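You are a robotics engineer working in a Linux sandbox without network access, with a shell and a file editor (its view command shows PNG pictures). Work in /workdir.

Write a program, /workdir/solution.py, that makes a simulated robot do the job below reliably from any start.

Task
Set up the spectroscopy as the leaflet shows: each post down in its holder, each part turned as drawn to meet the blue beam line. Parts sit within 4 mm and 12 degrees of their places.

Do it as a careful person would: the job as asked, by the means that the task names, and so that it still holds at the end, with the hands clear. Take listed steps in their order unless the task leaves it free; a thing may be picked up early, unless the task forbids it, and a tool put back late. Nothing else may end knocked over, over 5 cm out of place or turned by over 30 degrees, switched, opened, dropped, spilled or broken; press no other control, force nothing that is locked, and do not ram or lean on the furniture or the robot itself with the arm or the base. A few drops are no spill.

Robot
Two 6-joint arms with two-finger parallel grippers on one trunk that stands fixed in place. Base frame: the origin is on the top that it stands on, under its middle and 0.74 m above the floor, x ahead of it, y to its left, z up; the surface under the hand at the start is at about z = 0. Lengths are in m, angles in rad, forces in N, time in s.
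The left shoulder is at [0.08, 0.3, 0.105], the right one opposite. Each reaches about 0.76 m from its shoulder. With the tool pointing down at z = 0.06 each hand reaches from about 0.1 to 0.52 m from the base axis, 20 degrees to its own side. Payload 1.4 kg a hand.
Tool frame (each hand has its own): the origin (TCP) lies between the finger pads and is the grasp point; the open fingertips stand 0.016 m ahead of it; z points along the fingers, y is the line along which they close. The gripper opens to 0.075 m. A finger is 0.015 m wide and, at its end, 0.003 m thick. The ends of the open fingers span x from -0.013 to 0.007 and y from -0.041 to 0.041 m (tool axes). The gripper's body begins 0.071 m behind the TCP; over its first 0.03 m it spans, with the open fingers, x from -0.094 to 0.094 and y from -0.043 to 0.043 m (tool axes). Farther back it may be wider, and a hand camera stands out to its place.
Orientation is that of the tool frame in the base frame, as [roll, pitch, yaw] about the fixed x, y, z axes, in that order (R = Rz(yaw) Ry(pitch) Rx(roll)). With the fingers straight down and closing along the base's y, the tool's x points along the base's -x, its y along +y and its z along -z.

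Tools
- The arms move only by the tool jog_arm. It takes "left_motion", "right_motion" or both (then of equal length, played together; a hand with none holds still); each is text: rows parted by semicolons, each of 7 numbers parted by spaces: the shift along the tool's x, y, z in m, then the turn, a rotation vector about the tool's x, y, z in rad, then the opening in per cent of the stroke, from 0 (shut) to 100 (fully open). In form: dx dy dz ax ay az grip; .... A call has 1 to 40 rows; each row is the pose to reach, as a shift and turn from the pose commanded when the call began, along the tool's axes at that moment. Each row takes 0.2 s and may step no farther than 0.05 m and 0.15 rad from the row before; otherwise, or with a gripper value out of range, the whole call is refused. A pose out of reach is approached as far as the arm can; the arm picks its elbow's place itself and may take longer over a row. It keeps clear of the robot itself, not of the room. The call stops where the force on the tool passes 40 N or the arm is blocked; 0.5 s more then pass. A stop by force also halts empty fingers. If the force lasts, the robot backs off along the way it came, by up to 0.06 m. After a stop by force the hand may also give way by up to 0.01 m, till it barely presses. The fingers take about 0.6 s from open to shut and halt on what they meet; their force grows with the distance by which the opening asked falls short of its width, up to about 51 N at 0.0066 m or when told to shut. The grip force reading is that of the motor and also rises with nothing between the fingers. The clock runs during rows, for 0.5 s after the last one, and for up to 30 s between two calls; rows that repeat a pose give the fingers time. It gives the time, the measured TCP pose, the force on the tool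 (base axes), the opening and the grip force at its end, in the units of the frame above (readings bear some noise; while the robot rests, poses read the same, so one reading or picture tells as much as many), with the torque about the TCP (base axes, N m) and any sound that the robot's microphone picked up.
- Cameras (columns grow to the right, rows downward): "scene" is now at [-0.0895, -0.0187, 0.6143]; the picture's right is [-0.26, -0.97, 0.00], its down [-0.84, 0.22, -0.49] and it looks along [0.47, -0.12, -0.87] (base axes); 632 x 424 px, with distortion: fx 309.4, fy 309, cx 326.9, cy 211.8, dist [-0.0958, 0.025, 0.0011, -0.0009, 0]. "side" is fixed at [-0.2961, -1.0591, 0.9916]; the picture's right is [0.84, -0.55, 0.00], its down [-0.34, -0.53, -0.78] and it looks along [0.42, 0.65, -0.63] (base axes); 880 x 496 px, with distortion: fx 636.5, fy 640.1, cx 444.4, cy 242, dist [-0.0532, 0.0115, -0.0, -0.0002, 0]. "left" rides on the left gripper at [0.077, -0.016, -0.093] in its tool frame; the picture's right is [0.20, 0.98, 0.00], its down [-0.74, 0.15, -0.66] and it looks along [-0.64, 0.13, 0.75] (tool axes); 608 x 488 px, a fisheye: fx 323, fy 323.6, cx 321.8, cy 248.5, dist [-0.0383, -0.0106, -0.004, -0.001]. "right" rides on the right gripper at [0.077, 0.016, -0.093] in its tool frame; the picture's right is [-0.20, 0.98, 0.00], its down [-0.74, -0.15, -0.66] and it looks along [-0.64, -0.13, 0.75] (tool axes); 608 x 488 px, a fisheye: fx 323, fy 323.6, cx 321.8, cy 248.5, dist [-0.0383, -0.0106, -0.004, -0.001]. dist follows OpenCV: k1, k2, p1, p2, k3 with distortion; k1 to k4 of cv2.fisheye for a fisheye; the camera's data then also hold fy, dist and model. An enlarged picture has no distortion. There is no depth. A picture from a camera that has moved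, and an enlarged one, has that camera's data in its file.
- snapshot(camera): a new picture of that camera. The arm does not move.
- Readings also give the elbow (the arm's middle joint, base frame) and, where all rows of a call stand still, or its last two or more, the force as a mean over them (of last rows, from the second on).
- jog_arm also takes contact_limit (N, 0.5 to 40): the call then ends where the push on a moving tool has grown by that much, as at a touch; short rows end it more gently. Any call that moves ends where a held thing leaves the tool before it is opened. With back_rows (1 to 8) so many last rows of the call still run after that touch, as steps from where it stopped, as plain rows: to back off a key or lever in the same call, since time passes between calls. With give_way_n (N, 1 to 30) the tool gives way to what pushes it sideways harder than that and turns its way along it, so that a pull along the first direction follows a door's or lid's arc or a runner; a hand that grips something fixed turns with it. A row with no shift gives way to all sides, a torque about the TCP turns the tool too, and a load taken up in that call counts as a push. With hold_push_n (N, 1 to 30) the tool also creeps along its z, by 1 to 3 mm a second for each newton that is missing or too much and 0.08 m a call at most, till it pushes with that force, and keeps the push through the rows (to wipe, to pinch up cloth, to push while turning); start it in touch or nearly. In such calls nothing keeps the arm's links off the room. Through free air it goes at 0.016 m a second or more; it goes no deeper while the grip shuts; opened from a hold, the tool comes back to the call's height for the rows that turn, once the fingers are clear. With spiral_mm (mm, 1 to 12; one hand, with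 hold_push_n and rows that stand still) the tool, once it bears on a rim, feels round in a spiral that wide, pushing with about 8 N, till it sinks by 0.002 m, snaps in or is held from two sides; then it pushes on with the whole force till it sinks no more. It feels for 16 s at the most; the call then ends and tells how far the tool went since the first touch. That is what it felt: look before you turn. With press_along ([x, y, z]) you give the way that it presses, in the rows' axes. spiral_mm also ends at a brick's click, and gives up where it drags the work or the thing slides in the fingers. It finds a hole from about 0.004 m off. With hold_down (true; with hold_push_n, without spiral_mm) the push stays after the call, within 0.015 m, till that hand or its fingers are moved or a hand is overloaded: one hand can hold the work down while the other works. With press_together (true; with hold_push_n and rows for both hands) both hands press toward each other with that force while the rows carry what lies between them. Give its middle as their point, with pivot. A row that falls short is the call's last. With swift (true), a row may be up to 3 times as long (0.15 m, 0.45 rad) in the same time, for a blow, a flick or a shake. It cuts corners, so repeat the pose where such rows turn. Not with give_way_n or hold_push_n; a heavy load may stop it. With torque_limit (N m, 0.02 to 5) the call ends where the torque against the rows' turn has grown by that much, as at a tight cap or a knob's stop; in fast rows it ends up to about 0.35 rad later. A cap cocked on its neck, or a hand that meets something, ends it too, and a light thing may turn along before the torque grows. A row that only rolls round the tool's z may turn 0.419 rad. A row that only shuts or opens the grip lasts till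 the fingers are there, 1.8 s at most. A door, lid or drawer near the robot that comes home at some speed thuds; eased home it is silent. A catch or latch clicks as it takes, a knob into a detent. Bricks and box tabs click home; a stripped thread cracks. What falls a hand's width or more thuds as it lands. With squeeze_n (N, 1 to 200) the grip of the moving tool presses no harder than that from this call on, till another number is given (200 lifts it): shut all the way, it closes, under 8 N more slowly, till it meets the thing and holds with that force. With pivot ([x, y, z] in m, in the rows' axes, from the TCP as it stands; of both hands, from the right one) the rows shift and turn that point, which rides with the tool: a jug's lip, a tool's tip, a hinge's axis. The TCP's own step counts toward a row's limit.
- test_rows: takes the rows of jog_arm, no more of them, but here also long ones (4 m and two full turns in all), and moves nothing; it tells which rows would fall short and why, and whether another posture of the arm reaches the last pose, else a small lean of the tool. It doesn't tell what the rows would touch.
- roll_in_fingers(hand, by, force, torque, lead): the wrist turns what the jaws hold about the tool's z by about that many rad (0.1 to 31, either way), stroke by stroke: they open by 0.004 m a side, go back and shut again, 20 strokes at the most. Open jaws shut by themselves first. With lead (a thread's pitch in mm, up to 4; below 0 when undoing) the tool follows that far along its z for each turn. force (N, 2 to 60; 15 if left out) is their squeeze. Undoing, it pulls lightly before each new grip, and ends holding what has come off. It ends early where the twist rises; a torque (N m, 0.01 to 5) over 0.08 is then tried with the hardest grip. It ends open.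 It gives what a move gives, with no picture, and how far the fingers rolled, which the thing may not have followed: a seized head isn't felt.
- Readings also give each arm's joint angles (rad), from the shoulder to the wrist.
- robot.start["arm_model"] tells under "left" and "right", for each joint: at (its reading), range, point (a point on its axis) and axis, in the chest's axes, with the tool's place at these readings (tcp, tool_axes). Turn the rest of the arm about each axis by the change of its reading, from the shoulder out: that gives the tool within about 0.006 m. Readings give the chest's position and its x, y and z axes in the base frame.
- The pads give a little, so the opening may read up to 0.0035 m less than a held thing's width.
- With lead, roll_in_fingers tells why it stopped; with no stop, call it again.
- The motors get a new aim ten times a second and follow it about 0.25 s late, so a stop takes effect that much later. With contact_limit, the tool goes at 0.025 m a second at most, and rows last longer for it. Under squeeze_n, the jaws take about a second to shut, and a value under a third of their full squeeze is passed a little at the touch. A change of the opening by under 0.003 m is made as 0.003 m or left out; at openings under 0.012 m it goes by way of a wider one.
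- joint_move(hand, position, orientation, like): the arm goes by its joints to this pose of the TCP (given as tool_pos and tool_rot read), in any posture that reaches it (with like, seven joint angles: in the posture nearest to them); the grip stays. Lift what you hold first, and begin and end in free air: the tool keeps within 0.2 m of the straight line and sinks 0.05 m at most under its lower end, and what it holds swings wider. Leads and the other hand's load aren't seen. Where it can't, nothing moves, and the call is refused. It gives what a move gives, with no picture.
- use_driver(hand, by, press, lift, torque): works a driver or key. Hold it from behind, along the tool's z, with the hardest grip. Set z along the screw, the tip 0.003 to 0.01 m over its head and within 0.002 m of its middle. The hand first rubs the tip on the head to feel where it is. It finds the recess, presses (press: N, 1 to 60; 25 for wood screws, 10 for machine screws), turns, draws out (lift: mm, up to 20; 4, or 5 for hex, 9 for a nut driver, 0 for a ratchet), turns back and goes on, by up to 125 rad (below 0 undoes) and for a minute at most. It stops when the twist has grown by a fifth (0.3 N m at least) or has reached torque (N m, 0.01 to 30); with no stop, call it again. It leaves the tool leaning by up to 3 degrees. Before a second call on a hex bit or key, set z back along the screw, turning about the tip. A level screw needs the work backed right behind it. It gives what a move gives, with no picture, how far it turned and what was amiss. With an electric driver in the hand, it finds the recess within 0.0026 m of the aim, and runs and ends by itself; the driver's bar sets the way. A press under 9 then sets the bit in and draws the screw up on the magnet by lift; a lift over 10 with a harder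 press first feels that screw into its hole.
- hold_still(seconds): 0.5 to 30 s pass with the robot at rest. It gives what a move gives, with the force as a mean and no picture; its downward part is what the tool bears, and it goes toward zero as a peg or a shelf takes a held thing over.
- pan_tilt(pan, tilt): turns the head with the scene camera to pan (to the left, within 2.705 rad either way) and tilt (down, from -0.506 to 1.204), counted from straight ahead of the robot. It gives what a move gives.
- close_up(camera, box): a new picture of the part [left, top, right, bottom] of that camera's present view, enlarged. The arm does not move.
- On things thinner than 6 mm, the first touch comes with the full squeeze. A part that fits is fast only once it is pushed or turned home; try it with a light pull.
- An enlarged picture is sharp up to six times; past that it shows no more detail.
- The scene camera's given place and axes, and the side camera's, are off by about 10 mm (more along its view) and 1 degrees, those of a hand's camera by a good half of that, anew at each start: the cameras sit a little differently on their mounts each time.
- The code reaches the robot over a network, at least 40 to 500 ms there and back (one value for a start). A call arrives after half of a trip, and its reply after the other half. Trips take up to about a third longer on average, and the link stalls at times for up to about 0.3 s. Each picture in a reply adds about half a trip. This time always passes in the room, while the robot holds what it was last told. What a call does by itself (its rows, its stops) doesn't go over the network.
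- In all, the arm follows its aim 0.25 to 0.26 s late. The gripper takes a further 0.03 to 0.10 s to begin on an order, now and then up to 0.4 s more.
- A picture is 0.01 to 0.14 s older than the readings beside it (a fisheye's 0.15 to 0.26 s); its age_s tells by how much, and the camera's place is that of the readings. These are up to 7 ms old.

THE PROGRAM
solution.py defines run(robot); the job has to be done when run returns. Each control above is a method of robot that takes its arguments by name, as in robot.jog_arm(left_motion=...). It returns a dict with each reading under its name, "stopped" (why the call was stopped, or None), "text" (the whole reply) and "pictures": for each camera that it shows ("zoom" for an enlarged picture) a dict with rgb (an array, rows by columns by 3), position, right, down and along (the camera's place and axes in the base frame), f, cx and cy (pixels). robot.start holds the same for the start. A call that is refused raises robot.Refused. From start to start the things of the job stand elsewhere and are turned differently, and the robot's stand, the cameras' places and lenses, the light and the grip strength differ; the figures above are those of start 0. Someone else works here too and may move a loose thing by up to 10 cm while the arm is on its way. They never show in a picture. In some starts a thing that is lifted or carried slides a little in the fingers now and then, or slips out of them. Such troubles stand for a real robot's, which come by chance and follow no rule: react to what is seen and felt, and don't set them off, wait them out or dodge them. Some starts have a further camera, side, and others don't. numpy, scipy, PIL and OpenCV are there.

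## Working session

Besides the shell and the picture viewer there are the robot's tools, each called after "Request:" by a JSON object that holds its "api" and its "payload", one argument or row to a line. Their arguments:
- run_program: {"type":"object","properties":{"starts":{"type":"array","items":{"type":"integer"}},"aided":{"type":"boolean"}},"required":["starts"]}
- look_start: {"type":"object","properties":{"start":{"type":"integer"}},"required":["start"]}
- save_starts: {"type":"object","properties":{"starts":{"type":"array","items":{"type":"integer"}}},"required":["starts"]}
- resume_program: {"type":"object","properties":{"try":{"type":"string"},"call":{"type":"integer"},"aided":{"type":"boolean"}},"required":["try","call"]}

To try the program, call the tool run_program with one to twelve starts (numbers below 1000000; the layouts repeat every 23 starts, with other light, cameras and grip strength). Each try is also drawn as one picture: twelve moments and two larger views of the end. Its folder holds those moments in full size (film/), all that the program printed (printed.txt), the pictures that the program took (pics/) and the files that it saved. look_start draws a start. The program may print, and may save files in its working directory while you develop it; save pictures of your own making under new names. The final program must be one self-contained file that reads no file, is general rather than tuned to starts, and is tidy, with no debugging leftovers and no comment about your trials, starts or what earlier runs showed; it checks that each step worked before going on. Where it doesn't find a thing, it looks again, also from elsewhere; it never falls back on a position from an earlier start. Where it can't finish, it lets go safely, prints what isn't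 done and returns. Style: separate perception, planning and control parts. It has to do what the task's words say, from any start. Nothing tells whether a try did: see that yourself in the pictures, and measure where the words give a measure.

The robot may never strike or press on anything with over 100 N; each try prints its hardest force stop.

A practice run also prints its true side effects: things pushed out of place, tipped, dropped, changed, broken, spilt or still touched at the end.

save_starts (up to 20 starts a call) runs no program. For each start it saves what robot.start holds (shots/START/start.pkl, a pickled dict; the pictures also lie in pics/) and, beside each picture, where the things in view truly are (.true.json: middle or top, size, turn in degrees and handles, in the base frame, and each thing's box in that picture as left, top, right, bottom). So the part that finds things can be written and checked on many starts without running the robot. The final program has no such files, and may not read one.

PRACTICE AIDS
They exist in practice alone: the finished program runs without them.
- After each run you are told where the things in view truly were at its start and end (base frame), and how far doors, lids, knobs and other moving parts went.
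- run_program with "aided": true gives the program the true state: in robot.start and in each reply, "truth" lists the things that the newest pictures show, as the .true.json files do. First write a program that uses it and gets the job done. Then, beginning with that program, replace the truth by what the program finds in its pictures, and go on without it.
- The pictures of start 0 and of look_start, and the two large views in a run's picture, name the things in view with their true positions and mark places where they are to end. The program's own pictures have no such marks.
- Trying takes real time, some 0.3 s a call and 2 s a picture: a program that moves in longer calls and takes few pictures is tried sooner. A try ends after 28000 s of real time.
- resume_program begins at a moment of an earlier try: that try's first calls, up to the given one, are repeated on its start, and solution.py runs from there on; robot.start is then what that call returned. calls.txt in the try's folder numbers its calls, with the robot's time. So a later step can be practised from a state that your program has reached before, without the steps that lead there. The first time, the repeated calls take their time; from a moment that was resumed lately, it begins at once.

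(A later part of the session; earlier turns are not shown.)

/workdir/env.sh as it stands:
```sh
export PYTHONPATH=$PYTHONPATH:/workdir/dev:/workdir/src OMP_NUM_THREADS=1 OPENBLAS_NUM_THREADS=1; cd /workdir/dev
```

```bash
cd /workdir; cat src/job.py
```

```text
from hands import *
#--
# ======================================================================
# The job
# ======================================================================

TRIES_PER_STEP = 16
EASY = 13.0


def distance_to(points, point):
    """Distance from a point to the nearest of the points, seen from above."""
    return np.linalg.norm((np.array(points) - point)[:, :2], axis=1).min()


class Job:
    def __init__(self, robot):
        self.scout = Scout(robot)
        self.world, self.arms, self.hands = self.scout.world, self.scout.arms, Hands(self.scout)
        self.accepted, self.shunned, self.tries = set(), [], dict.fromkeys(STEPS, 0)

    def is_done(self, name):
        """Whether a step is met. Once it was, or after many tries, the task's own limits are enough."""
        lenient = name in self.accepted or self.tries[name] > TRIES_PER_STEP // 3
        return part_of(self.world, name, 1.5 if lenient else 1.0) is not None

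    def planner(self, part, ignored=()):
        shunned = [entry for kind, *entry in self.shunned if kind is part.kind]
        return Planner(self.world, self.arms, self.scout.space, part, shunned, ignored)

    def spare_parts(self, name):
        """The parts that no other step has taken."""
        taken = [part_of(self.world, other, 1.5) for other in STEPS if other != name]
        return [part for part in self.world.parts if part not in taken]

    def plan(self, name):
        """The cost of a step, the part to take for it, and that part's transfers."""
        parts = [part for part in self.spare_parts(name) if part.kind is STEPS[name][0]]
        goals, best = goals_of(self.world, name), (np.inf, None, [])
        planners = [self.planner(part) for part in [part for part in parts if part.held] or parts]
        for thorough, planner in [(thorough, planner) for thorough in (False, True) for planner in planners]:
            if not thorough or best[0] > EASY:
                cost, transfers = planner.plan(goals, thorough)
                best = min(best, (cost, planner.part, transfers), key=lambda plan: plan[0])
        trace('plan', name, best)
        return best

    def plan_aside(self, part, points):
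        """A plan for leaving a part somewhere else, well away from the points."""
        planner = self.planner(part)
        places = [place for place in planner.spare_places() if distance_to(points, place.pose[:3, 3]) > 0.15]
        transfers = planner.leave(places)
        return sum(transfer.cost for transfer in transfers) if transfers else np.inf, part, transfers

    def plan_room(self, name):
        """A plan for moving aside a part that is in the way of a step, a loose one if that will do."""
        spare, goals = self.spare_parts(name), goals_of(self.world, name)
        for others in (spare, self.world.parts):
            for part in (part for part in spare if part.kind is STEPS[name][0]):
                ends = [part.centre, goals[0].pose[:3, 3]]
                near = sorted((other for other in others if other is not part and other not in goals[0].carriers
                               and distance_to(ends, other.centre) < 0.14),
                              key=lambda other: distance_to(ends, other.centre))[:4]
                for group in [[other] for other in near] + [near[:count] for count in range(2, len(near) + 1)]:
                    for other in group if self.planner(part, group).plan(goals, True)[1] else ():
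                        if (plan := self.plan_aside(other, ends))[2]:
                            trace('plan', 'room for ' + name, plan)
                            return plan
        return np.inf, None, []

    def forestall(self):
        """Moves aside, while there is room, any part that those set up before it would hem in."""
        world, seats = self.world, [holder.centre for holder in self.world.holders]
        for part in [part for part in world.parts if distance_to(seats, part.centre) < 0.14]:
            last = max(number for number, step in enumerate(STEPS.values()) if step[0] is part.kind)
            world.foreseen = [Thing(kind.shape, goals_of(world, name)[0].pose)
                              for name, (kind, _, _) in list(STEPS.items())[:last] if kind.has_post]
            later, world.foreseen = self.planner(part).cost_of_picking(), []
            if later > 7 and part in world.parts:
                cost, _, transfers = self.plan_aside(part, seats)
                trace('plan', 'early %s, later %.1f, now' % (part.kind.name, later), (cost, part, transfers))
                if later > cost + 3:
                    self.attempt(part, transfers[0])
                    self.set_down()

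    def attempt(self, part, transfer):
        """Makes a transfer, and puts right what is known of the table if it fails."""
        try:
            self.hands.carry_out(part, transfer)
        except Trouble as trouble:
            print(trouble)
            arm = transfer.arm
            tool = transfer.target.pose @ inverse(arm.hold) if arm.held else part.pose @ transfer.grasp.tool
            self.shunned.append((part.kind, arm, tool, trouble.cost))
            if isinstance(trouble, Lost):
                self.scout.find_again(trouble.part)
            if isinstance(trouble, BoardInDoubt):
                self.scout.find_board_again()

    def set_down(self):
        """Frees the hands: what they hold goes back to where it came from, or to any free place."""
        for arm in self.arms:
            for _ in range(5):
                if arm.held:
                    planner, source = self.planner(arm.held), self.hands.source
                    blindly = Transfer(arm, arm.grasp, None, source, [arm.hold_width + 10 * MM] * 2)
                    self.attempt(arm.held, (planner.leave([source] + planner.spare_places()) or [blindly])[0])

    def do_step(self, name, limit):
        """Works at a step for as long as there is a plan for it that costs less than the limit."""
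        failures, self.scout.board_confirmed = 0, False
        while not self.is_done(name) and goals_of(self.world, name) and self.tries[name] < TRIES_PER_STEP:
            cost, part, transfers = self.plan(name)
            holding = any(arm.held for arm in self.arms)
            if not transfers and not holding and limit == np.inf:
                cost, part, transfers = self.plan_room(name)
            if not holding and not cost < limit:
                break
            self.tries[name] += 1
            if transfers:
                self.attempt(part, transfers[0])
            failures = failures + 1 if any(arm.held for arm in self.arms) else 0
            if failures > 3 or not transfers or part.kind is not STEPS[name][0]:
                self.set_down()
        self.set_down()
        if self.is_done(name):
            self.accepted.add(name)

    def do_stage(self, names):
        """Does the steps of one of the leaflet's pictures. A hard one waits till the others have made room."""
        for limit in (EASY + 6, 100.0, np.inf, np.inf):
            for name in names:
                try:
                    self.do_step(name, limit)
                except Trouble as trouble:
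                    print(trouble)
                    self.tries[name] += 1

    def run(self):
        self.scout.survey()
        self.forestall()
        for _ in range(3):
            for names in STAGES:
                self.do_stage(names)
            self.scout.review()
            if all(map(self.is_done, STEPS)):
                break

    def finish(self):
        """Lets go of everything and takes the hands clear."""
        if self.world.plate:
            self.set_down()
        for arm in self.arms:
            self.scout.park(arm)


def run(robot):
    job = Job(robot)
    for phase in (job.run, job.finish):
        try:
            phase()
        except Exception as error:
            trace('error')
            print(f"Could not go on: {error}")
    undone = [name for name in STEPS if job.world.plate is None or not job.is_done(name)]
    print("Not done: " + ", ".join(undone) if undone else "All parts are set up.")
```

```bash
cd /workdir; cat src/hands.py; cat dev/wrapper.py; cat dev/t8.py
```

```text
from scout import *
#--
# ======================================================================
# Control: picking up and putting down
# ======================================================================

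def rings(radius, count):
    """Shifts to try: none, then rings of them, those along x first."""
    angles = [(ring, k * np.pi / (3 * ring) + back) for ring in range(1, count + 1) for k in range(3 * ring)
              for back in (0, np.pi)]
    return np.array([(0, 0, 0)] + [ring * radius * np.array([np.cos(a), np.sin(a), 0]) for ring, a in angles])


# For each seat: how deep it is, the height under which a part is surely in, and the shifts to try from its rim.
# These reach farthest along the camera's line of sight, or along the cradle.
SEARCH = np.r_[rings(1.4 * MM, 1), rings(1.5 * MM, 2)] * (1.4, 1, 1)
POST_SEAT = HOLDER_TOP - HOLDER_FLOOR, 27.7 * MM, SEARCH
SEATS = {"cube": (5 * MM, 3.6 * MM, SEARCH), "cell": (10 * MM, 4.5 * MM, np.outer([0, 3, -3, 0, 6, -6], X) * MM),
         "jacket": (11 * MM, 6 * MM, np.outer([0, 1, -1, 0, 2, -2, 1, -1, 3, -3, 4, -4], X) * MM)}


class Hands:
    def __init__(self, scout):
        self.scout, self.world, self.source = scout, scout.world, None

    def lookout(self, arm, part, grasp):
        """Joint angles near a grasp, with room to spare, from which the hand sees the part."""
        space, tool = self.scout.space(arm), part.pose @ grasp.tool
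        backed, margins = arm.model.solve(np.array([tool @ pose(-Z * back) for back in (BACK, 0.06, 0.08)]))
        usable = (margins >= min(margins[0], 0.05)) & (np.abs(backed - backed[0]).max(1) < 0.6)
        options = np.array([lift(q, height) for q in backed[usable] for height in (0, 0.02, 0.04)
                            for lift in (space.hoisted, space.raised)])
        points = apply(part.pose, part.shape.hull_points)
        merits = [arm.share_in_sight(q, points) - 0.2 * np.abs(q - backed[0]).max() for q in options]
        return options[np.argmax(ramp(space.clearance(options, arm.opening), -0.02, 0.025) * 3 + merits)]

    def pick(self, arm, part, grasp, place, opening):
        """Closes the fingers on a part, steering by the hand's camera."""
        scout, planned, name = self.scout, part.pose, part.kind.name
        arm.opening = opening
        scout.go(arm, self.lookout(arm, part, grasp))
        for shift, back in ((5 * MM, BACK), (1.5 * MM, 0.0)):
            scout.inspect(arm, part, shift)
            part.pose = nearest_twin(part, planned)
            target = part.pose @ grasp.tool
            distance, angle = gap(target, planned @ grasp.tool)
            if distance > 15 * MM or angle > 0.2:
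                raise Changed(f"the {name} lies differently than planned for")
            q, margins = arm.solve(np.array([target @ pose(-Z * way) for way in np.linspace(0, BACK, 4)]))
            if margins.min() < 0 or scout.space(arm, [part], place.carriers).gaps(q, opening)[0].min() < 0.5 * MM:
                raise Trouble(f"there is no room for the fingers at the {name}")
            if not arm.permits(q[::-1]):
                raise Barred(f"the arm would come too near the robot at the {name}")
            if not arm.straight(target @ pose(-Z * back), 0.4 if back else 0.25):
                raise Trouble(f"the hand was stopped on its way to the {name}")
            arm.settle(target @ pose(-Z * back), PAD, 3 * MM if back else 1.2 * MM)
        hold = inverse(arm.tool) @ part.pose
        arm.grip(0.0, squeeze_n=part.kind.squeeze)
        trace('closed', arm, part, grasp, target)
        if abs(arm.width - grasp.width) > 5.5 * MM:
            self.let_go(arm, opening)
            part.information = belief(part.pose, 4 * MM, 0.1)[1]
            raise Trouble(f"the fingers did not close on the {name} as they should")
        arm.take(part, grasp, squared(hold, grasp))
        self.source = place

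    def lift(self, arm, place):
        """Draws the held part straight up out of its place, and checks that it came along."""
        in_bore = arm.held.kind.has_post and arm.held.pose[2, 2] > 0.95
        arm.straight(shifted(arm.tool, Z * place.lift), 0.2 if in_bore else 0.3, trembling=in_bore)
        self.check_in_hand(arm, self.scout.look(arm, place.pose[:3, 3]))

    def check_in_hand(self, arm, view):
        """Measures how the part sits in the fingers, in which it may have slid."""
        arm.check_hold()
        part, tool = arm.held, arm.tool
        blockers, expected = self.world.things(but=[part]) + arm.fingers(), tool @ arm.first_hold
        closing, on_pad = tool[:3, 1], apply(tool, PAD)

        def axes_with(direction):
            aside = unit(np.cross(closing, direction))
            return np.c_[aside, closing, np.cross(aside, closing)]

        steady = belief(expected, np.array([1.2, 0.5, 2.2]) * MM, 0.014, axes_with(on_pad - view.pose[:3, 3]))
        where = fit_pose(view, part.shape, tool @ arm.hold, [steady], blockers, 3 * MM)[0]
        trace('steady', likeness(view, part.shape, where, blockers)[0])
        falling = axes_with(-Z)
        sliding = belief(expected, np.array([3, 1, 8]) * MM, (0.03, 0.3, 0.03), falling)
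        starts = [shifted(turned_about(expected, on_pad, turn(closing * angle)), falling[:, 2] * drop * MM)
                  for angle in (-0.5, -0.25, 0, 0.25, 0.5) for drop in (0, 6, 12)]
        if slid := rival_fit(view, part.shape, where, starts, sliding, blockers):
            where, arm.first_hold = slid[0], inverse(tool) @ slid[0]
        score = likeness(view, part.shape, where, blockers)[0]
        trace('inhand', arm, view, where, bool(slid), score)
        if score > 0.15:
            arm.hold = inverse(tool) @ where
        part.pose = tool @ arm.hold

    def watch(self, arm, place, learning=False):
        """Looks at the held part and at where it goes."""
        view = self.scout.look(arm, place.pose[:3, 3], learning)
        self.check_in_hand(arm, view)
        if place.final or place.holder is not None:
            self.scout.check_board(arm, view)
        if place.carriers and place.final:
            carrier, height = place.carriers[0], place.pose[2, 3]
            on_carrier = inverse(carrier.pose) @ place.pose
            upright = Thing(carrier.shape, pose(carrier.pose[:3, 3], turn(Z * heading(carrier.pose))), carrier.kind)
            upright.pose[:, 3] = in_holder(self.world, holder_of(self.world, carrier), 0)[:, 3]
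            upright.information = belief(upright.pose, (MM, MM, 0.5 * MM), (0.012, 0.012, 0.15))[1]
            score, in_sight, again = refit(view, upright, self.world.things(but=[carrier]) + arm.fingers(), 0.5 * MM)
            trace('update', view, carrier, again, score, in_sight)
            if score > SEEN:
                carrier.pose = again.pose
                place.pose = carrier.pose @ on_carrier
                place.pose[2, 3] = height

    def put(self, arm, place, opening):
        """Takes the held part to a place and lowers it into it, feeling for the way in where it stands on a rim."""
        part, in_seat = arm.held, place.holder is not None or place.final
        depth, inside, shifts = SEATS.get(part.kind.name, POST_SEAT) if in_seat else (0.0, np.inf, np.zeros((1, 3)))

        def tool_at(height, shift=0.0):
            return shifted(place.pose, Z * height + shift) @ inverse(arm.hold)

        q, margins = arm.model.solve(np.array([tool_at(place.lift), tool_at(0)]))
        if margins.min() < 0:
            raise Changed(f"the place is out of reach with the {part.kind.name} as it is held")
        self.scout.go(arm, q[0], place.carriers)
        self.watch(arm, place, learning=True)
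        sight = part.centre - (arm.tool @ arm.model.camera)[:3, 3]
        axes = turn(Z * (np.arctan2(sight[1], sight[0]) if shifts is SEARCH else heading(place.pose)))
        heights = []
        for number, shift in enumerate(shifts @ axes.T):
            above = depth + (3.5 * MM if in_seat else 7 * MM)
            far = gap(arm.tool, tool_at(above, shift))
            arm.straight(tool_at(above, shift))
            if number or far[1] > 0.04 or in_seat:
                self.watch(arm, place)
            arm.settle(tool_at(above, shift), arm.hold[:3, 3], 0.6 * MM)
            heights.append(self.lower(arm, place, max(inside - 5 * MM, -2.5 * MM) if in_seat else -2.5 * MM, shift))
            if heights[-1] < max(inside, np.median(heights) - 3 * MM):
                break
        else:
            arm.straight(tool_at(place.lift))
            raise BoardInDoubt(f"the {part.kind.name} did not go in")
        self.press_home(arm, place, opening, shift)

    def lower(self, arm, place, height, shift=0.0):
        """Aims the held part at a height over a place. Gives the height that it gets to."""
        arm.straight(shifted(place.pose, Z * height + shift) @ inverse(arm.hold), 0.15, touching=True, trembling=True)
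        arm.check_hold()
        error = pose_error(arm.tool @ arm.hold, place.pose, np.zeros(3))
        trace('down', arm, height, error)
        return error[2]

    def press_home(self, arm, place, opening, shift=0.0):
        """Lowers the held part till it bears on its place, and lets go."""
        part = arm.held
        for height in np.array([-2.5, -5.5, -8.5]) * MM:
            reached = self.lower(arm, place, height, shift)
            if height + 1.5 * MM < reached < (np.inf if place.holder is None else 3 * MM):
                break
        seated = place.holder is not None or place.final
        part.pose = place.pose
        part.information = seated_information(part) if seated else belief(part.pose, 3 * MM, 0.05)[1]
        arm.follow([arm.q], touching=True, calm=False)
        self.let_go(arm, opening)

    def swing(self, arm, place, angle, opening):
        """Turns the held part where it stands in its holder."""
        axis = place.pose[:3, 3]
        angle += wrap(heading(place.pose) - heading(arm.tool @ arm.hold) - angle)
        turns = np.linspace(0, angle, int(abs(angle) / 0.15) + 2)[1:]
        if not arm.along([turned_about(arm.tool, axis, turn(Z * a)) for a in turns], 0.6, touching=True):
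            arm.check_hold()
            short = heading(arm.tool @ arm.hold) - heading(place.pose)
            place = Place(turned_about(place.pose, axis, turn(Z * short)), holder=place.holder)
        self.press_home(arm, place, opening)

    def let_go(self, arm, opening):
        arm.release()
        arm.grip(opening)
        arm.back_off(BACK)

    def carry_out(self, part, transfer):
        """Makes one transfer and looks at what came of it."""
        arm, riders = transfer.arm, self.world.riders(part)
        opening = min(transfer.openings[1], transfer.grasp.width + 12 * MM)
        if arm.held is None:
            self.pick(arm, part, transfer.grasp, transfer.source, transfer.openings[0])
            if transfer.swing is None:
                self.lift(arm, transfer.source)
        if transfer.swing is None:
            self.put(arm, transfer.target, opening)
        else:
            before = part.pose
            self.swing(arm, transfer.target, transfer.swing, opening)
            for rider in riders:
                rider.pose = part.pose @ inverse(before) @ rider.pose
        self.scout.inspect(arm, part, 1.5 * MM)
        if transfer.target.final and misfit(part, transfer.target.pose) > 0.9:
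            self.scout.find_near(part)


def squared(hold, grasp):
    """A part's pose in the tool frame, once the closing fingers have centred and aligned it."""
    pad = apply(hold @ grasp.tool, PAD)
    hold = turned_about(hold, pad, turn_between((hold @ grasp.tool)[:3, 1], Y))
    return shifted(hold, -Y * pad[1])
import os; os.environ['OMP_NUM_THREADS']=os.environ['OPENBLAS_NUM_THREADS']='1'
import sys; sys.path[:0]=['/workdir/dev','/workdir/src']
import tracer, job, builtins
def run(robot):
    job.print=lambda *a:(builtins.print(*a),tracer.log('PRINT',*a))
    tracer.pickle.dump({k:v for k,v in robot.start.items() if k!='pictures'},open('start.pkl','wb'))
    try: job.run(robot)
    finally: tracer.finish()
"""offline test of the job's planning on the surveyed worlds: python t8.py [layouts]; env JIG (mm of random shift), SEED, SHOW (cost), WHY"""
from rp import *
import job, scout as sc
from job import *
def nm(W,t): return t.kind.name if t.kind else 'plate' if t is W.plate else 'holder' if t in W.holders else 'stand' if t in W.stands else 'leaflet' if t in W.leaflet else 'foot'
def describe(t):
    T=t.target; return '%s%s w%d/%d lean %d/%d %s'%(t.arm.side[0].upper(),'~' if t.swing is not None else '',t.grasp.width*1e3,t.openings[0]*1e3,*(np.degrees(np.arccos(-(p.pose@t.grasp.tool)[2,2])) for p in(t.source,T)),'goal' if T.final else 'H%d'%T.holder if T.holder is not None else 'table')
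def culprit(W,sp,q,opening):
    all_=sp.things; sp.things=[]; g=sp.gaps(q,opening).min(1); out=[(g[0],'bounds/table'),(g[1],'self')]
    for t in all_:
        sp.things=[t]; c=sp.gaps(q,opening)[0].min()
        if c<g[0]-1e-6: out.append((c,nm(W,t)))
    sp.things=all_; return ' '.join('%s %.0f'%(n,c*1e3) for c,n in sorted(out)[:3] if c<.012)
def why(J,p,place,top=3):
    rows=[]; W=J.world
    for a in J.arms:
        sp=J.scout.space(a,[p],place.carriers)
        for g in grasps_of(p.kind)[::1+len(grasps_of(p.kind))//500]:
            T=place.pose@g.tool; q,m=a.model.solve(np.array([T,T@pose(-Z*BACK),shifted(T,Z*place.lift)]))
            if m.min()>-0.15 and T[2,2]<0.1:
                c=sp.clearance(q,g.width+.008); rows.append((min(c.min()/.003,1+(m.min()-.03)/.03),a,g,T,q,m,c,sp))
    for _,a,g,T,q,m,c,sp in sorted(rows,key=lambda r:-r[0])[:top]: print('      ',a.side,int(g.width*1e3),T[:3,2],'m',m,'c',(c*1e3).round(),culprit(W,sp,q,g.width+.008))
def make(L,jig=0,seed=0):
    arms,W=world_of(folder(L)); rng=np.random.default_rng(seed*100+L)
    M=pose((*rng.normal(size=2)*jig*MM,0),turn(Z*rng.normal()*jig*0.002))
    W.put_board(M@W.board)
    for t in W.stands+W.leaflet+W.parts: t.pose=M@t.pose
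    for a in arms: a.permits=lambda *x,**k:True; a.model.calibrated=True
    S=Scout.__new__(Scout); S.arms,S.world,S.random=arms,W,np.random.default_rng(1); S.survey=S.review=lambda:None
    sc.Scout,keep=(lambda r:S),job.Scout; job.Scout=sc.Scout; J=Job(None); job.Scout=sc.Scout=keep
    return J
def play(L,jig=0,seed=0):
    J=make(L,jig,seed); W=J.world; out=[]; t0=time.process_time(); n=[0]; order=[]; show=float(os.environ.get('SHOW',99))
    def carry_out(part,t):
        n[0]+=1; part.pose=t.target.pose; order.append(part.kind.name[:4]+('' if t.target.final else '~' if t.swing is not None else '*'))
        if t.cost>show: out.append('   %s %.1f %s'%(part.kind.name,t.cost,describe(t)))
    def hook(tag,*a):
        if tag=='plan' and (os.environ.get('PL') or 'room' in a[0]): out.append('   PLAN %s %.1f %s'%(a[0],a[1][0],', '.join(map(describe,a[1][2]))))
    HOOK[0]=hook
    J.hands.carry_out=carry_out; J.run()
    undone=[s for s in STEPS if not J.is_done(s)]
    print('L',L,'seed',seed,'transfers',n[0],'%.0fs'%(time.process_time()-t0),'UNDONE %s'%undone if undone else '',' '.join(order) if n[0]>12 or undone else ''); out and print('\n'.join(out))
    for s in undone if os.environ.get('WHY') else ():
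        if goals_of(W,s):
            for p in W.parts:
                if p.kind is STEPS[s][0] and not any(part_of(W,o,1.5) is p for o in STEPS):
                    print('   ',s,p.centre*1e3,np.round(np.degrees(heading(p.pose))),p.pose[2,:3]); why(J,p,Place(p.pose,carriers=W.under(p)),3)
                    print('     goal'); why(J,p,goals_of(W,s)[0],1)
    sys.stdout.flush(); return J
if __name__=='__main__':
    for seed in map(int,os.environ.get('SEED','0').split()):
        for L in [int(a) for a in sys.argv[1:]] or range(23):
            if folder(L): play(L,float(os.environ.get('JIG',0)),seed)
```

```bash
cd /workdir; cat src/scout.py
```

```text
from goals import *
#--
# ======================================================================
# Control: moving about, and looking
# ======================================================================

HEAD_SWEEP = ((0.0, 0.0), (0.5, 0.32), (0.9, 0.64), (-0.5, -0.32), (-0.9, -0.64))
SEEN = 0.22


class Scout:
    """Takes the arms and the head round to build up and correct the picture of the table."""

    def __init__(self, robot):
        self.robot, self.head_error = robot, np.eye(4)
        self.arms = [Arm(robot, side) for side in ("left", "right")]
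        self.world = World([arm.chain.base for arm in self.arms])
        self.random, self.missed, self.board_confirmed = np.random.default_rng(1), set(), False

    def other(self, arm):
        return self.arms[self.arms[0] is arm]

    def space(self, arm, ignored=(), carriers=()):
        return Space(self.world, arm, self.other(arm), ignored, carriers)

    def go(self, arm, q, carriers=()):
        """Takes an arm to the joint angles by a free path, with the other arm out of the way."""
        if q is not PARK:
            self.park(self.other(arm))
        for _ in range(3):
            if arm.travel(self.space(arm, carriers=carriers).route(q, self.random), calm=q is not PARK):
                arm.correction = np.eye(4)
                return
            arm.check_hold()
        raise Trouble("the arm was stopped on its way")

    def tour(self, arm, target, distances, count):
        """Takes the hand's camera to viewpoints round a target; yields at each one that it gets to."""
        postures = self.space(arm).viewpoints(target, distances, count, self.random)
        while postures:
            try:
                self.go(arm, postures.pop(np.argmin(np.abs(np.array(postures) - arm.q).max(1))))
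            except Trouble as trouble:
                if isinstance(trouble, Lost):
                    raise
                continue
            yield self.look(arm, target) if arm.model.calibrated else arm.look()

    def park(self, arm):
        if np.abs(arm.q - PARK).max() > 0.15:
            self.go(arm, PARK)

    def head_picture(self, points=None):
        """The scene camera's whole view, or the part of it that shows the points, enlarged."""
        if points is None:
            view = self.head_view = View(self.robot.snapshot(camera="scene")["pictures"]["scene"])
        else:
            pixels, size = self.head_view.project(points), np.array(self.head_view.size)
            half = size * np.clip((np.ptp(pixels, axis=0) / size).max(), 1 / 6, 0.99) / 2
            middle = np.clip((pixels.min(0) + pixels.max(0)) / 2, half, size - half)
            box = [int(value) for value in np.r_[middle - half, middle + half]]
            view = View(self.robot.close_up(camera="scene", box=box)["pictures"]["zoom"])
        view.pose = view.stated @ self.head_error
        return view

    def head_standpoint(self, area):
        """Whole and enlarged views of an area from the head, with the robot's own parts that block them."""
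        for arm in self.arms:
            self.park(arm)
        views, corners = [], np.array([(a * 0.13, b * 0.19, z) for a in SIGNS for b in SIGNS for z in (0, 0.1)])
        for pan, y in HEAD_SWEEP:
            if area[1][0] - 0.16 < y < area[1][1] + 0.16:
                self.robot.pan_tilt(pan=pan, tilt=1.0)
                views.append(self.head_picture())
                views += [self.head_picture(corners + (x, y, 0)) for x in (0.12, 0.34, 0.56)
                          if area[0][0] - 0.12 < x < area[0][1] + 0.12]
        return views, [np.concatenate([POLE_BALLS[:9]] + [arm.balls() for arm in self.arms])]

    def hand_standpoint(self, arm, view):
        return [view], arm.fingers() + [np.r_[POLE_BALLS, self.other(arm).balls(), arm_balls(arm.chain, arm.q)[:12]]]

    def find_board(self, views, blockers, turns, area):
        score, board = find_fixture(views, BOARD, "black", turns, area, 9 * MM, blockers, 0.02)
        if score < 0.25:
            raise Trouble("the breadboard was not found")
        return board

    def survey(self):
        """Finds the board, calibrates the cameras and the arms on it, and finds everything else."""
        for arm in self.arms:
            for corners in ([arm.q - np.eye(6)[1] * 0.5, PARK], [PARK], [PARK]):
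                if arm.travel(corners, calm=False):
                    break
        head = views, blockers = self.head_standpoint(self.world.area)
        board = self.find_board(views[::4], blockers, spins(60), ((0.1, 0.52), (-0.48, 0.48)))
        self.head_error, board = calibrate_head(views, board, blockers)
        self.world.put_board(board)
        find_fixtures(self.world, views, blockers[0])
        find_missing(self.world, [head], [head], 0, self.world.area)
        standpoints = [head]
        for arm in sorted(self.arms, key=lambda arm: -np.linalg.norm(arm.chain.base - board[:3, 3])):
            standpoints += self.calibrate(arm)
        self.search(standpoints)
        self.world.trodden = [part.centre[:2] for part in self.world.parts]

    def calibrate(self, arm):
        """Looks at the board from several postures to learn the errors of an arm and its camera."""
        world, shots = self.world, []
        for _ in range(3):
            shots += [(view, arm.q) for view in self.tour(arm, world.board[:3, 3], (0.22, 0.32), 6)]
            if not shots:
                continue
            arm.model.camera = camera_from_fingers([shot[0] for shot in shots], arm.width, arm.model.stated_camera)
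            arm.model.sightings = []
            for view, q in shots:
                view.pose = arm.model.tool(q) @ arm.model.camera
                if fit := sight_board(view, world.board, arm.fingers(arm.model.tool(q))):
                    arm.model.learn(q, world.board @ inverse(fit[0]), apply(world.board, fit[1]))
            if len(arm.model.sightings) >= 4:
                break
        else:
            raise Trouble(f"the {arm.side} arm could not be calibrated")
        trace('calibrated', arm)
        arm.model.calibrated = True
        for view, q in shots:
            view.pose = arm.model.tool(q) @ arm.model.camera
        parked = np.r_[POLE_BALLS, self.other(arm).balls(PARK)]
        return [([view], arm.fingers(arm.model.tool(q)) + [parked]) for view, q in shots]

    def search(self, standpoints, near=()):
        """Looks for the missing parts: where they may be, then all over, and in more and more ways."""
        world, hints, visited = self.world, [], []
        for thoroughness in (0, 1):
            hints += find_missing(world, standpoints[:1], standpoints, thoroughness, world.area)
        sweep = [(arm.chain.base + (x, out * np.sign(arm.chain.base[1]), 0.03), 0.2)
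                 for arm in sorted(self.arms, key=lambda arm: -np.abs(arm.q - PARK).max())
                 for x, out in ((0.12, 0.0), (0.1, 0.2), (0.45, 0.15), (0.48, -0.15))]
        spots = [(point, 0.13) for point in near]
        while missing_kinds(world) and len(visited) < 20:
            hints = [(score, part) for score, part in hints if part.kind in dict(missing_kinds(world))
                     and all(np.linalg.norm(part.centre - spot) > 0.03 for spot in visited)]
            score, part = max(hints, key=lambda hint: hint[0], default=(0, None))
            if not spots and not sweep and score < 0.08:
                break
            spot, reach = (spots.pop() if spots else (part.centre, 0.04) if score > 0.08 + 0.02 * len(visited)
                           or not sweep else sweep.pop(0))
            visited.append(spot)
            arm = min(self.arms, key=lambda arm: np.linalg.norm(arm.chain.base - spot))
            fresh = [self.hand_standpoint(arm, view) for view in self.tour(arm, spot, (0.17, 0.28), 2)]
            standpoints += fresh
            for thoroughness in range(2 + (reach < 0.15)):
                hints += find_missing(world, fresh, standpoints, thoroughness, area_round(spot, reach, world.area))
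        find_missing(world, standpoints[:1] + standpoints[:0:-2], standpoints, 2, world.area)
        trace('world', self, standpoints)

    def nearest_arm(self, point):
        """The arm to look at a point with: the nearer one, or the one that is out already."""
        return max(self.arms, key=lambda arm: min(np.abs(arm.q - PARK).max(), 0.2) - (arm.held is not None)
                   - np.linalg.norm(arm.chain.base - point))

    def find_near(self, part):
        """Looks from several sides at where a part was, and at its seat. Tells whether it is there."""
        world, arm = self.world, self.nearest_arm(part.centre)
        views = [self.hand_standpoint(arm, view) for view in self.tour(arm, part.centre, (0.14, 0.2), 3)]
        starts = [part.pose] + [goal.pose for name in STEPS if name == part.kind.name and not part.kind.has_post
                                for goal in goals_of(world, name)[:1]]
        shift = 0.7 * MM if all(view.on_dots for (view,), _ in views) else 3 * MM
        world.parts.remove(part)
        finds = []
        for (view,), blockers in views:
            for start in starts:
                guess = Thing(part.shape, start, part.kind)
                guess.information = belief(start, 4 * MM, 0.1)[1]
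                guess = refit(view, guess, world.things() + blockers, shift)[2]
                finds.append(credit(world, shaken(view, guess, world.things() + blockers)[1], views, shift))
        world.parts.append(part)
        share, weight, again = max(finds, key=lambda find: find[0], default=(0, 0, part))
        trace('review', part, again, share, weight)
        if share < SEEN + 0.03 or weight < 0.9:
            return False
        part.pose, part.information = again.pose, again.information
        return True

    def find_again(self, gone):
        """Looks for a part that is not where it was, and for any other that has left its place with it."""
        world = self.world
        if gone in self.on_board() and self.find_near(gone):
            return
        world.parts.remove(gone)
        head, doubted = self.head_standpoint(world.area), [gone]
        for part in [part for part in world.parts if not part.held]:
            share, weight, _ = credit(world, part, [head])
            if weight > 0.5 and share < 0.12:
                world.parts.remove(part)
                doubted.append(part)
        self.search([head], [part.centre * (1, 1, 0) + 0.03 * Z for part in doubted])
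        for part in doubted[1:]:
            if part.kind in dict(missing_kinds(world)) and not overlaps(world, part, world.parts):
                world.parts.append(part)

    def find_board_again(self):
        """Finds the board anew from the head. If it has moved, the parts on it have gone along."""
        world, before, self.board_confirmed = self.world, self.world.board, True
        views, blockers = self.head_standpoint(area_round(before[:3, 3], 0.15))
        turns = [before[:3, :3] @ turn(Z * angle) for angle in np.arange(-0.8, 0.81, 0.1)]
        seen = self.find_board(views, blockers, turns, area_round(before[:3, 3], 0.13))
        fits = [(view, sight_board(view, seen, blockers)) for view in views if view.lens]
        boards = [flattened(view.pose @ fit[0]) for view, fit in fits if fit]
        trace('boards', [gap(board, before) for board in boards])
        if boards and all(np.any(np.array(gap(board, before)) > (4 * MM, 0.02)) for board in boards):
            for part in self.on_board():
                part.pose = boards[0] @ inverse(before) @ part.pose
            world.put_board(boards[0])

    def on_board(self):
        back = inverse(self.world.board)
        return [part for part in self.world.parts
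                if not part.held and np.all(np.abs(apply(back, part.centre)[:2]) < PLATE.high[:2])]

    def look(self, arm, point, learning=False):
        """A picture from the hand. Dots of the board near the point correct the hand's pose."""
        view, board = arm.look(), self.world.board
        near = np.linalg.norm((point - board[:3, 3])[:2]) < 0.2
        fit = fit_dots(view, board, 6 * MM, 5, (3 * MM, 0.004)) if near else None
        if fit:
            camera = board @ inverse(fit[0])
            if learning:
                arm.model.learn(arm.q, camera, apply(board, fit[1]))
            trace('dots', arm, camera, point)
            arm.correction = camera @ inverse(arm.model.tool(arm.q) @ arm.model.camera)
            view.pose = camera
        view.on_dots = bool(fit)
        return view

    def check_board(self, arm, view):
        """Raises BoardInDoubt if a picture from the hand shows neither dots nor holders where they should be."""
        if view.on_dots or self.board_confirmed:
            return
        things = self.world.things() + arm.fingers()
        sights = np.array([likeness(view, HOLDER, holder.pose, [thing for thing in things if thing is not holder])
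                           for holder in self.world.holders])
        scores = sights[sights[:, 1] > 0.4, 0]
        trace('holders', view.on_dots, scores)
        if len(scores) > 1 and scores.max() < 0.25:
            raise BoardInDoubt("the breadboard is not seen where it was")

    def inspect(self, arm, part, shift):
        """Fits a part and its neighbours anew from the hand. Where no dots tell the hand's pose, they do."""
        world, view = self.world, self.look(arm, part.centre)
        blockers, settled = self.hand_standpoint(arm, view)[1], self.on_board()
        if part in settled:
            self.check_board(arm, view)
        near = [thing for thing in world.parts + world.stands if thing is part or thing not in settled
                and np.linalg.norm(thing.centre - part.centre) < 0.07 + thing.shape.radius + part.shape.radius]
        fits = {thing: refit(view, thing, world.things(but=[thing]) + blockers,
                             0.7 * MM if view.on_dots and thing in settled else shift) for thing in near}
        moves = [again.centre - thing.centre for thing, (score, in_sight, again) in fits.items()
                 if score > 0.3 and in_sight > 0.4]
        back = pose(-np.median(moves, axis=0) if moves and not view.on_dots else 0)
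        trace('registered', back, len(moves))
        arm.correction, view.pose = back @ arm.correction, back @ view.pose
        for thing in sorted(set(near) - set(world.stands), key=lambda thing: thing is not part):
            score, in_sight, again = fits[thing]
            again.pose = back @ again.pose
            if thing is part and score < 0.35:
                score, again = shaken(view, again, world.things(but=[part]) + blockers)
            if score < 0.35 if thing is part else score < 0.1 and in_sight > 0.7:
                score, again = max((score, again), self.seek_nearby(view, thing, blockers), key=lambda find: find[0])
            if thing is part or gap(again.pose, thing.pose)[0] > 0.01:
                trace('update', view, thing, again, score, in_sight)
            if score > (SEEN if thing is part else 0.3) and (thing is part or in_sight > 0.4):
                thing.pose, thing.information = again.pose, again.information
            elif thing is part or (score < 0.1 and in_sight > 0.7 and thing.kind not in self.missed):
                self.missed.add(thing.kind)
                raise Lost(thing, "is not where it was")

    def seek_nearby(self, view, part, blockers):
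        """The best score of a part round where it was, lessened for being only one view's, and the part there."""
        world, finds = self.world, [(0.0, part)]
        world.parts.remove(part)
        for thoroughness in (0, 1):
            found = search_parts(world, [view], part.kind, 1, blockers, area_round(part.centre, 0.12), thoroughness)
            finds += [(0.85 * score, again) for score, again in found[:1] if score > 0.33 + 0.07 * thoroughness]
            if len(finds) > 1:
                break
        world.parts.append(part)
        return max(finds, key=lambda find: find[0])

    def review(self):
        """Looks at the parts on the board from several sides, and notes how each one stands."""
        world, arm, standpoints = self.world, self.nearest_arm(self.world.board[:3, 3]), []
        for view in self.tour(arm, world.board[:3, 3] + 0.07 * Z, (0.19, 0.26), 4):
            self.check_board(arm, view)
            standpoints.append(self.hand_standpoint(arm, view))
        for part in self.on_board():
            part.information, part.seen_in = seated_information(part), None
            share, weight, again = credit(world, part, standpoints, 0.7 * MM)
            trace('review', part, again, share, weight)
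            if weight > 1.5 and share < 0.12:
                return self.find_again(part)
            part.pose = again.pose
```

```bash
. /workdir/env.sh; (WHY=1 SHOW=18 timeout 560 python t8.py 0 1 2 3 4 5 6 7 8 9 10 > /tmp/t8a.txt 2>&1 &  WHY=1 SHOW=18 timeout 560 python t8.py 11 12 13 14 15 16 17 18 19 20 21 22 > /tmp/t8b.txt 2>&1; wait); cat /tmp/t8a.txt /tmp/t8b.txt
```

```text
L 0 seed 0 transfers 16 7s  mirr crad cube mirr* mirr mirr* mirr* mirr dete* dete cube cell iris wave coll jack
L 1 seed 0 transfers 17 9s  mirr* mirr crad cube mirr* mirr dete cube* cube cell mirr* mirr* mirr iris wave coll jack
L 2 seed 0 transfers 15 4s  mirr crad cube mirr* mirr dete cube cell mirr* mirr* mirr iris wave coll jack
L 3 seed 0 transfers 17 5s  mirr* mirr crad cube mirr* mirr* mirr dete cube cell mirr* mirr* mirr iris wave coll jack
L 4 seed 0 transfers 16 2s  mirr crad cube mirr* mirr mirr* mirr dete* dete cube cell iris wave coll jack* jack
L 5 seed 0 transfers 16 3s  mirr* mirr crad cube mirr* mirr mirr* mirr* mirr dete cube cell iris wave coll jack
L 6 seed 0 transfers 17 3s  cube* mirr crad* crad cube* cube mirr* mirr mirr* mirr dete cube cell iris wave coll jack
L 7 seed 0 transfers 17 4s  mirr* mirr crad* crad cube mirr* mirr mirr* mirr dete cube cell iris wave coll jack* jack
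L 8 seed 0 transfers 15 2s  mirr crad cube mirr* mirr mirr* mirr* mirr dete cube cell iris wave coll jack
L 9 seed 0 transfers 17 5s  mirr* mirr crad* crad cube mirr* mirr mirr* mirr* mirr dete cube cell iris wave coll jack
L 10 seed 0 transfers 19 9s  mirr* mirr* mirr crad cube mirr* mirr* mirr mirr* mirr* mirr dete cube cell iris wave coll* coll jack
L 11 seed 0 transfers 15 7s  mirr crad cube mirr* mirr mirr* mirr dete cube cell iris wave coll* coll jack
L 12 seed 0 transfers 17 5s  mirr* mirr crad cube mirr* mirr* mirr dete cube cell mirr* mirr* mirr iris wave coll jack
L 13 seed 0 transfers 17 4s  mirr* mirr crad cube* cube mirr* mirr mirr* mirr* mirr dete cube cell iris wave coll jack
L 14 seed 0 transfers 17 6s  mirr* mirr* mirr crad cube mirr* mirr* mirr mirr* mirr dete cube cell iris wave coll jack
L 15 seed 0 transfers 18 9s  mirr* mirr crad cube mirr* mirr* mirr mirr* mirr* mirr dete cube* cube cell iris wave coll jack
L 16 seed 0 transfers 18 4s  mirr* mirr crad cube mirr* mirr mirr* mirr dete* dete cube cell iris* iris wave coll jack* jack
L 17 seed 0 transfers 19 5s  mirr* mirr crad cube mirr* mirr mirr* mirr* mirr dete cube cell iris wave* wave coll* coll* coll jack
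L 18 seed 0 transfers 19 4s  mirr crad* crad cube mirr* mirr* mirr dete* dete cube cell mirr* mirr* mirr iris wave coll jack* jack
L 19 seed 0 transfers 17 7s  mirr crad cube mirr* mirr dete cube cell mirr* mirr* mirr* mirr iris wave coll jack* jack
L 20 seed 0 transfers 18 2s  mirr* mirr crad cube* cube mirr* mirr mirr* mirr dete cube cell iris* iris wave coll* coll jack
L 21 seed 0 transfers 16 4s  mirr crad cube mirr* mirr* mirr mirr* mirr* mirr dete cube cell iris wave coll jack
L 22 seed 0 transfers 17 5s  mirr* mirr crad cube mirr* mirr dete* dete cube cell mirr* mirr* mirr iris wave coll jack
```

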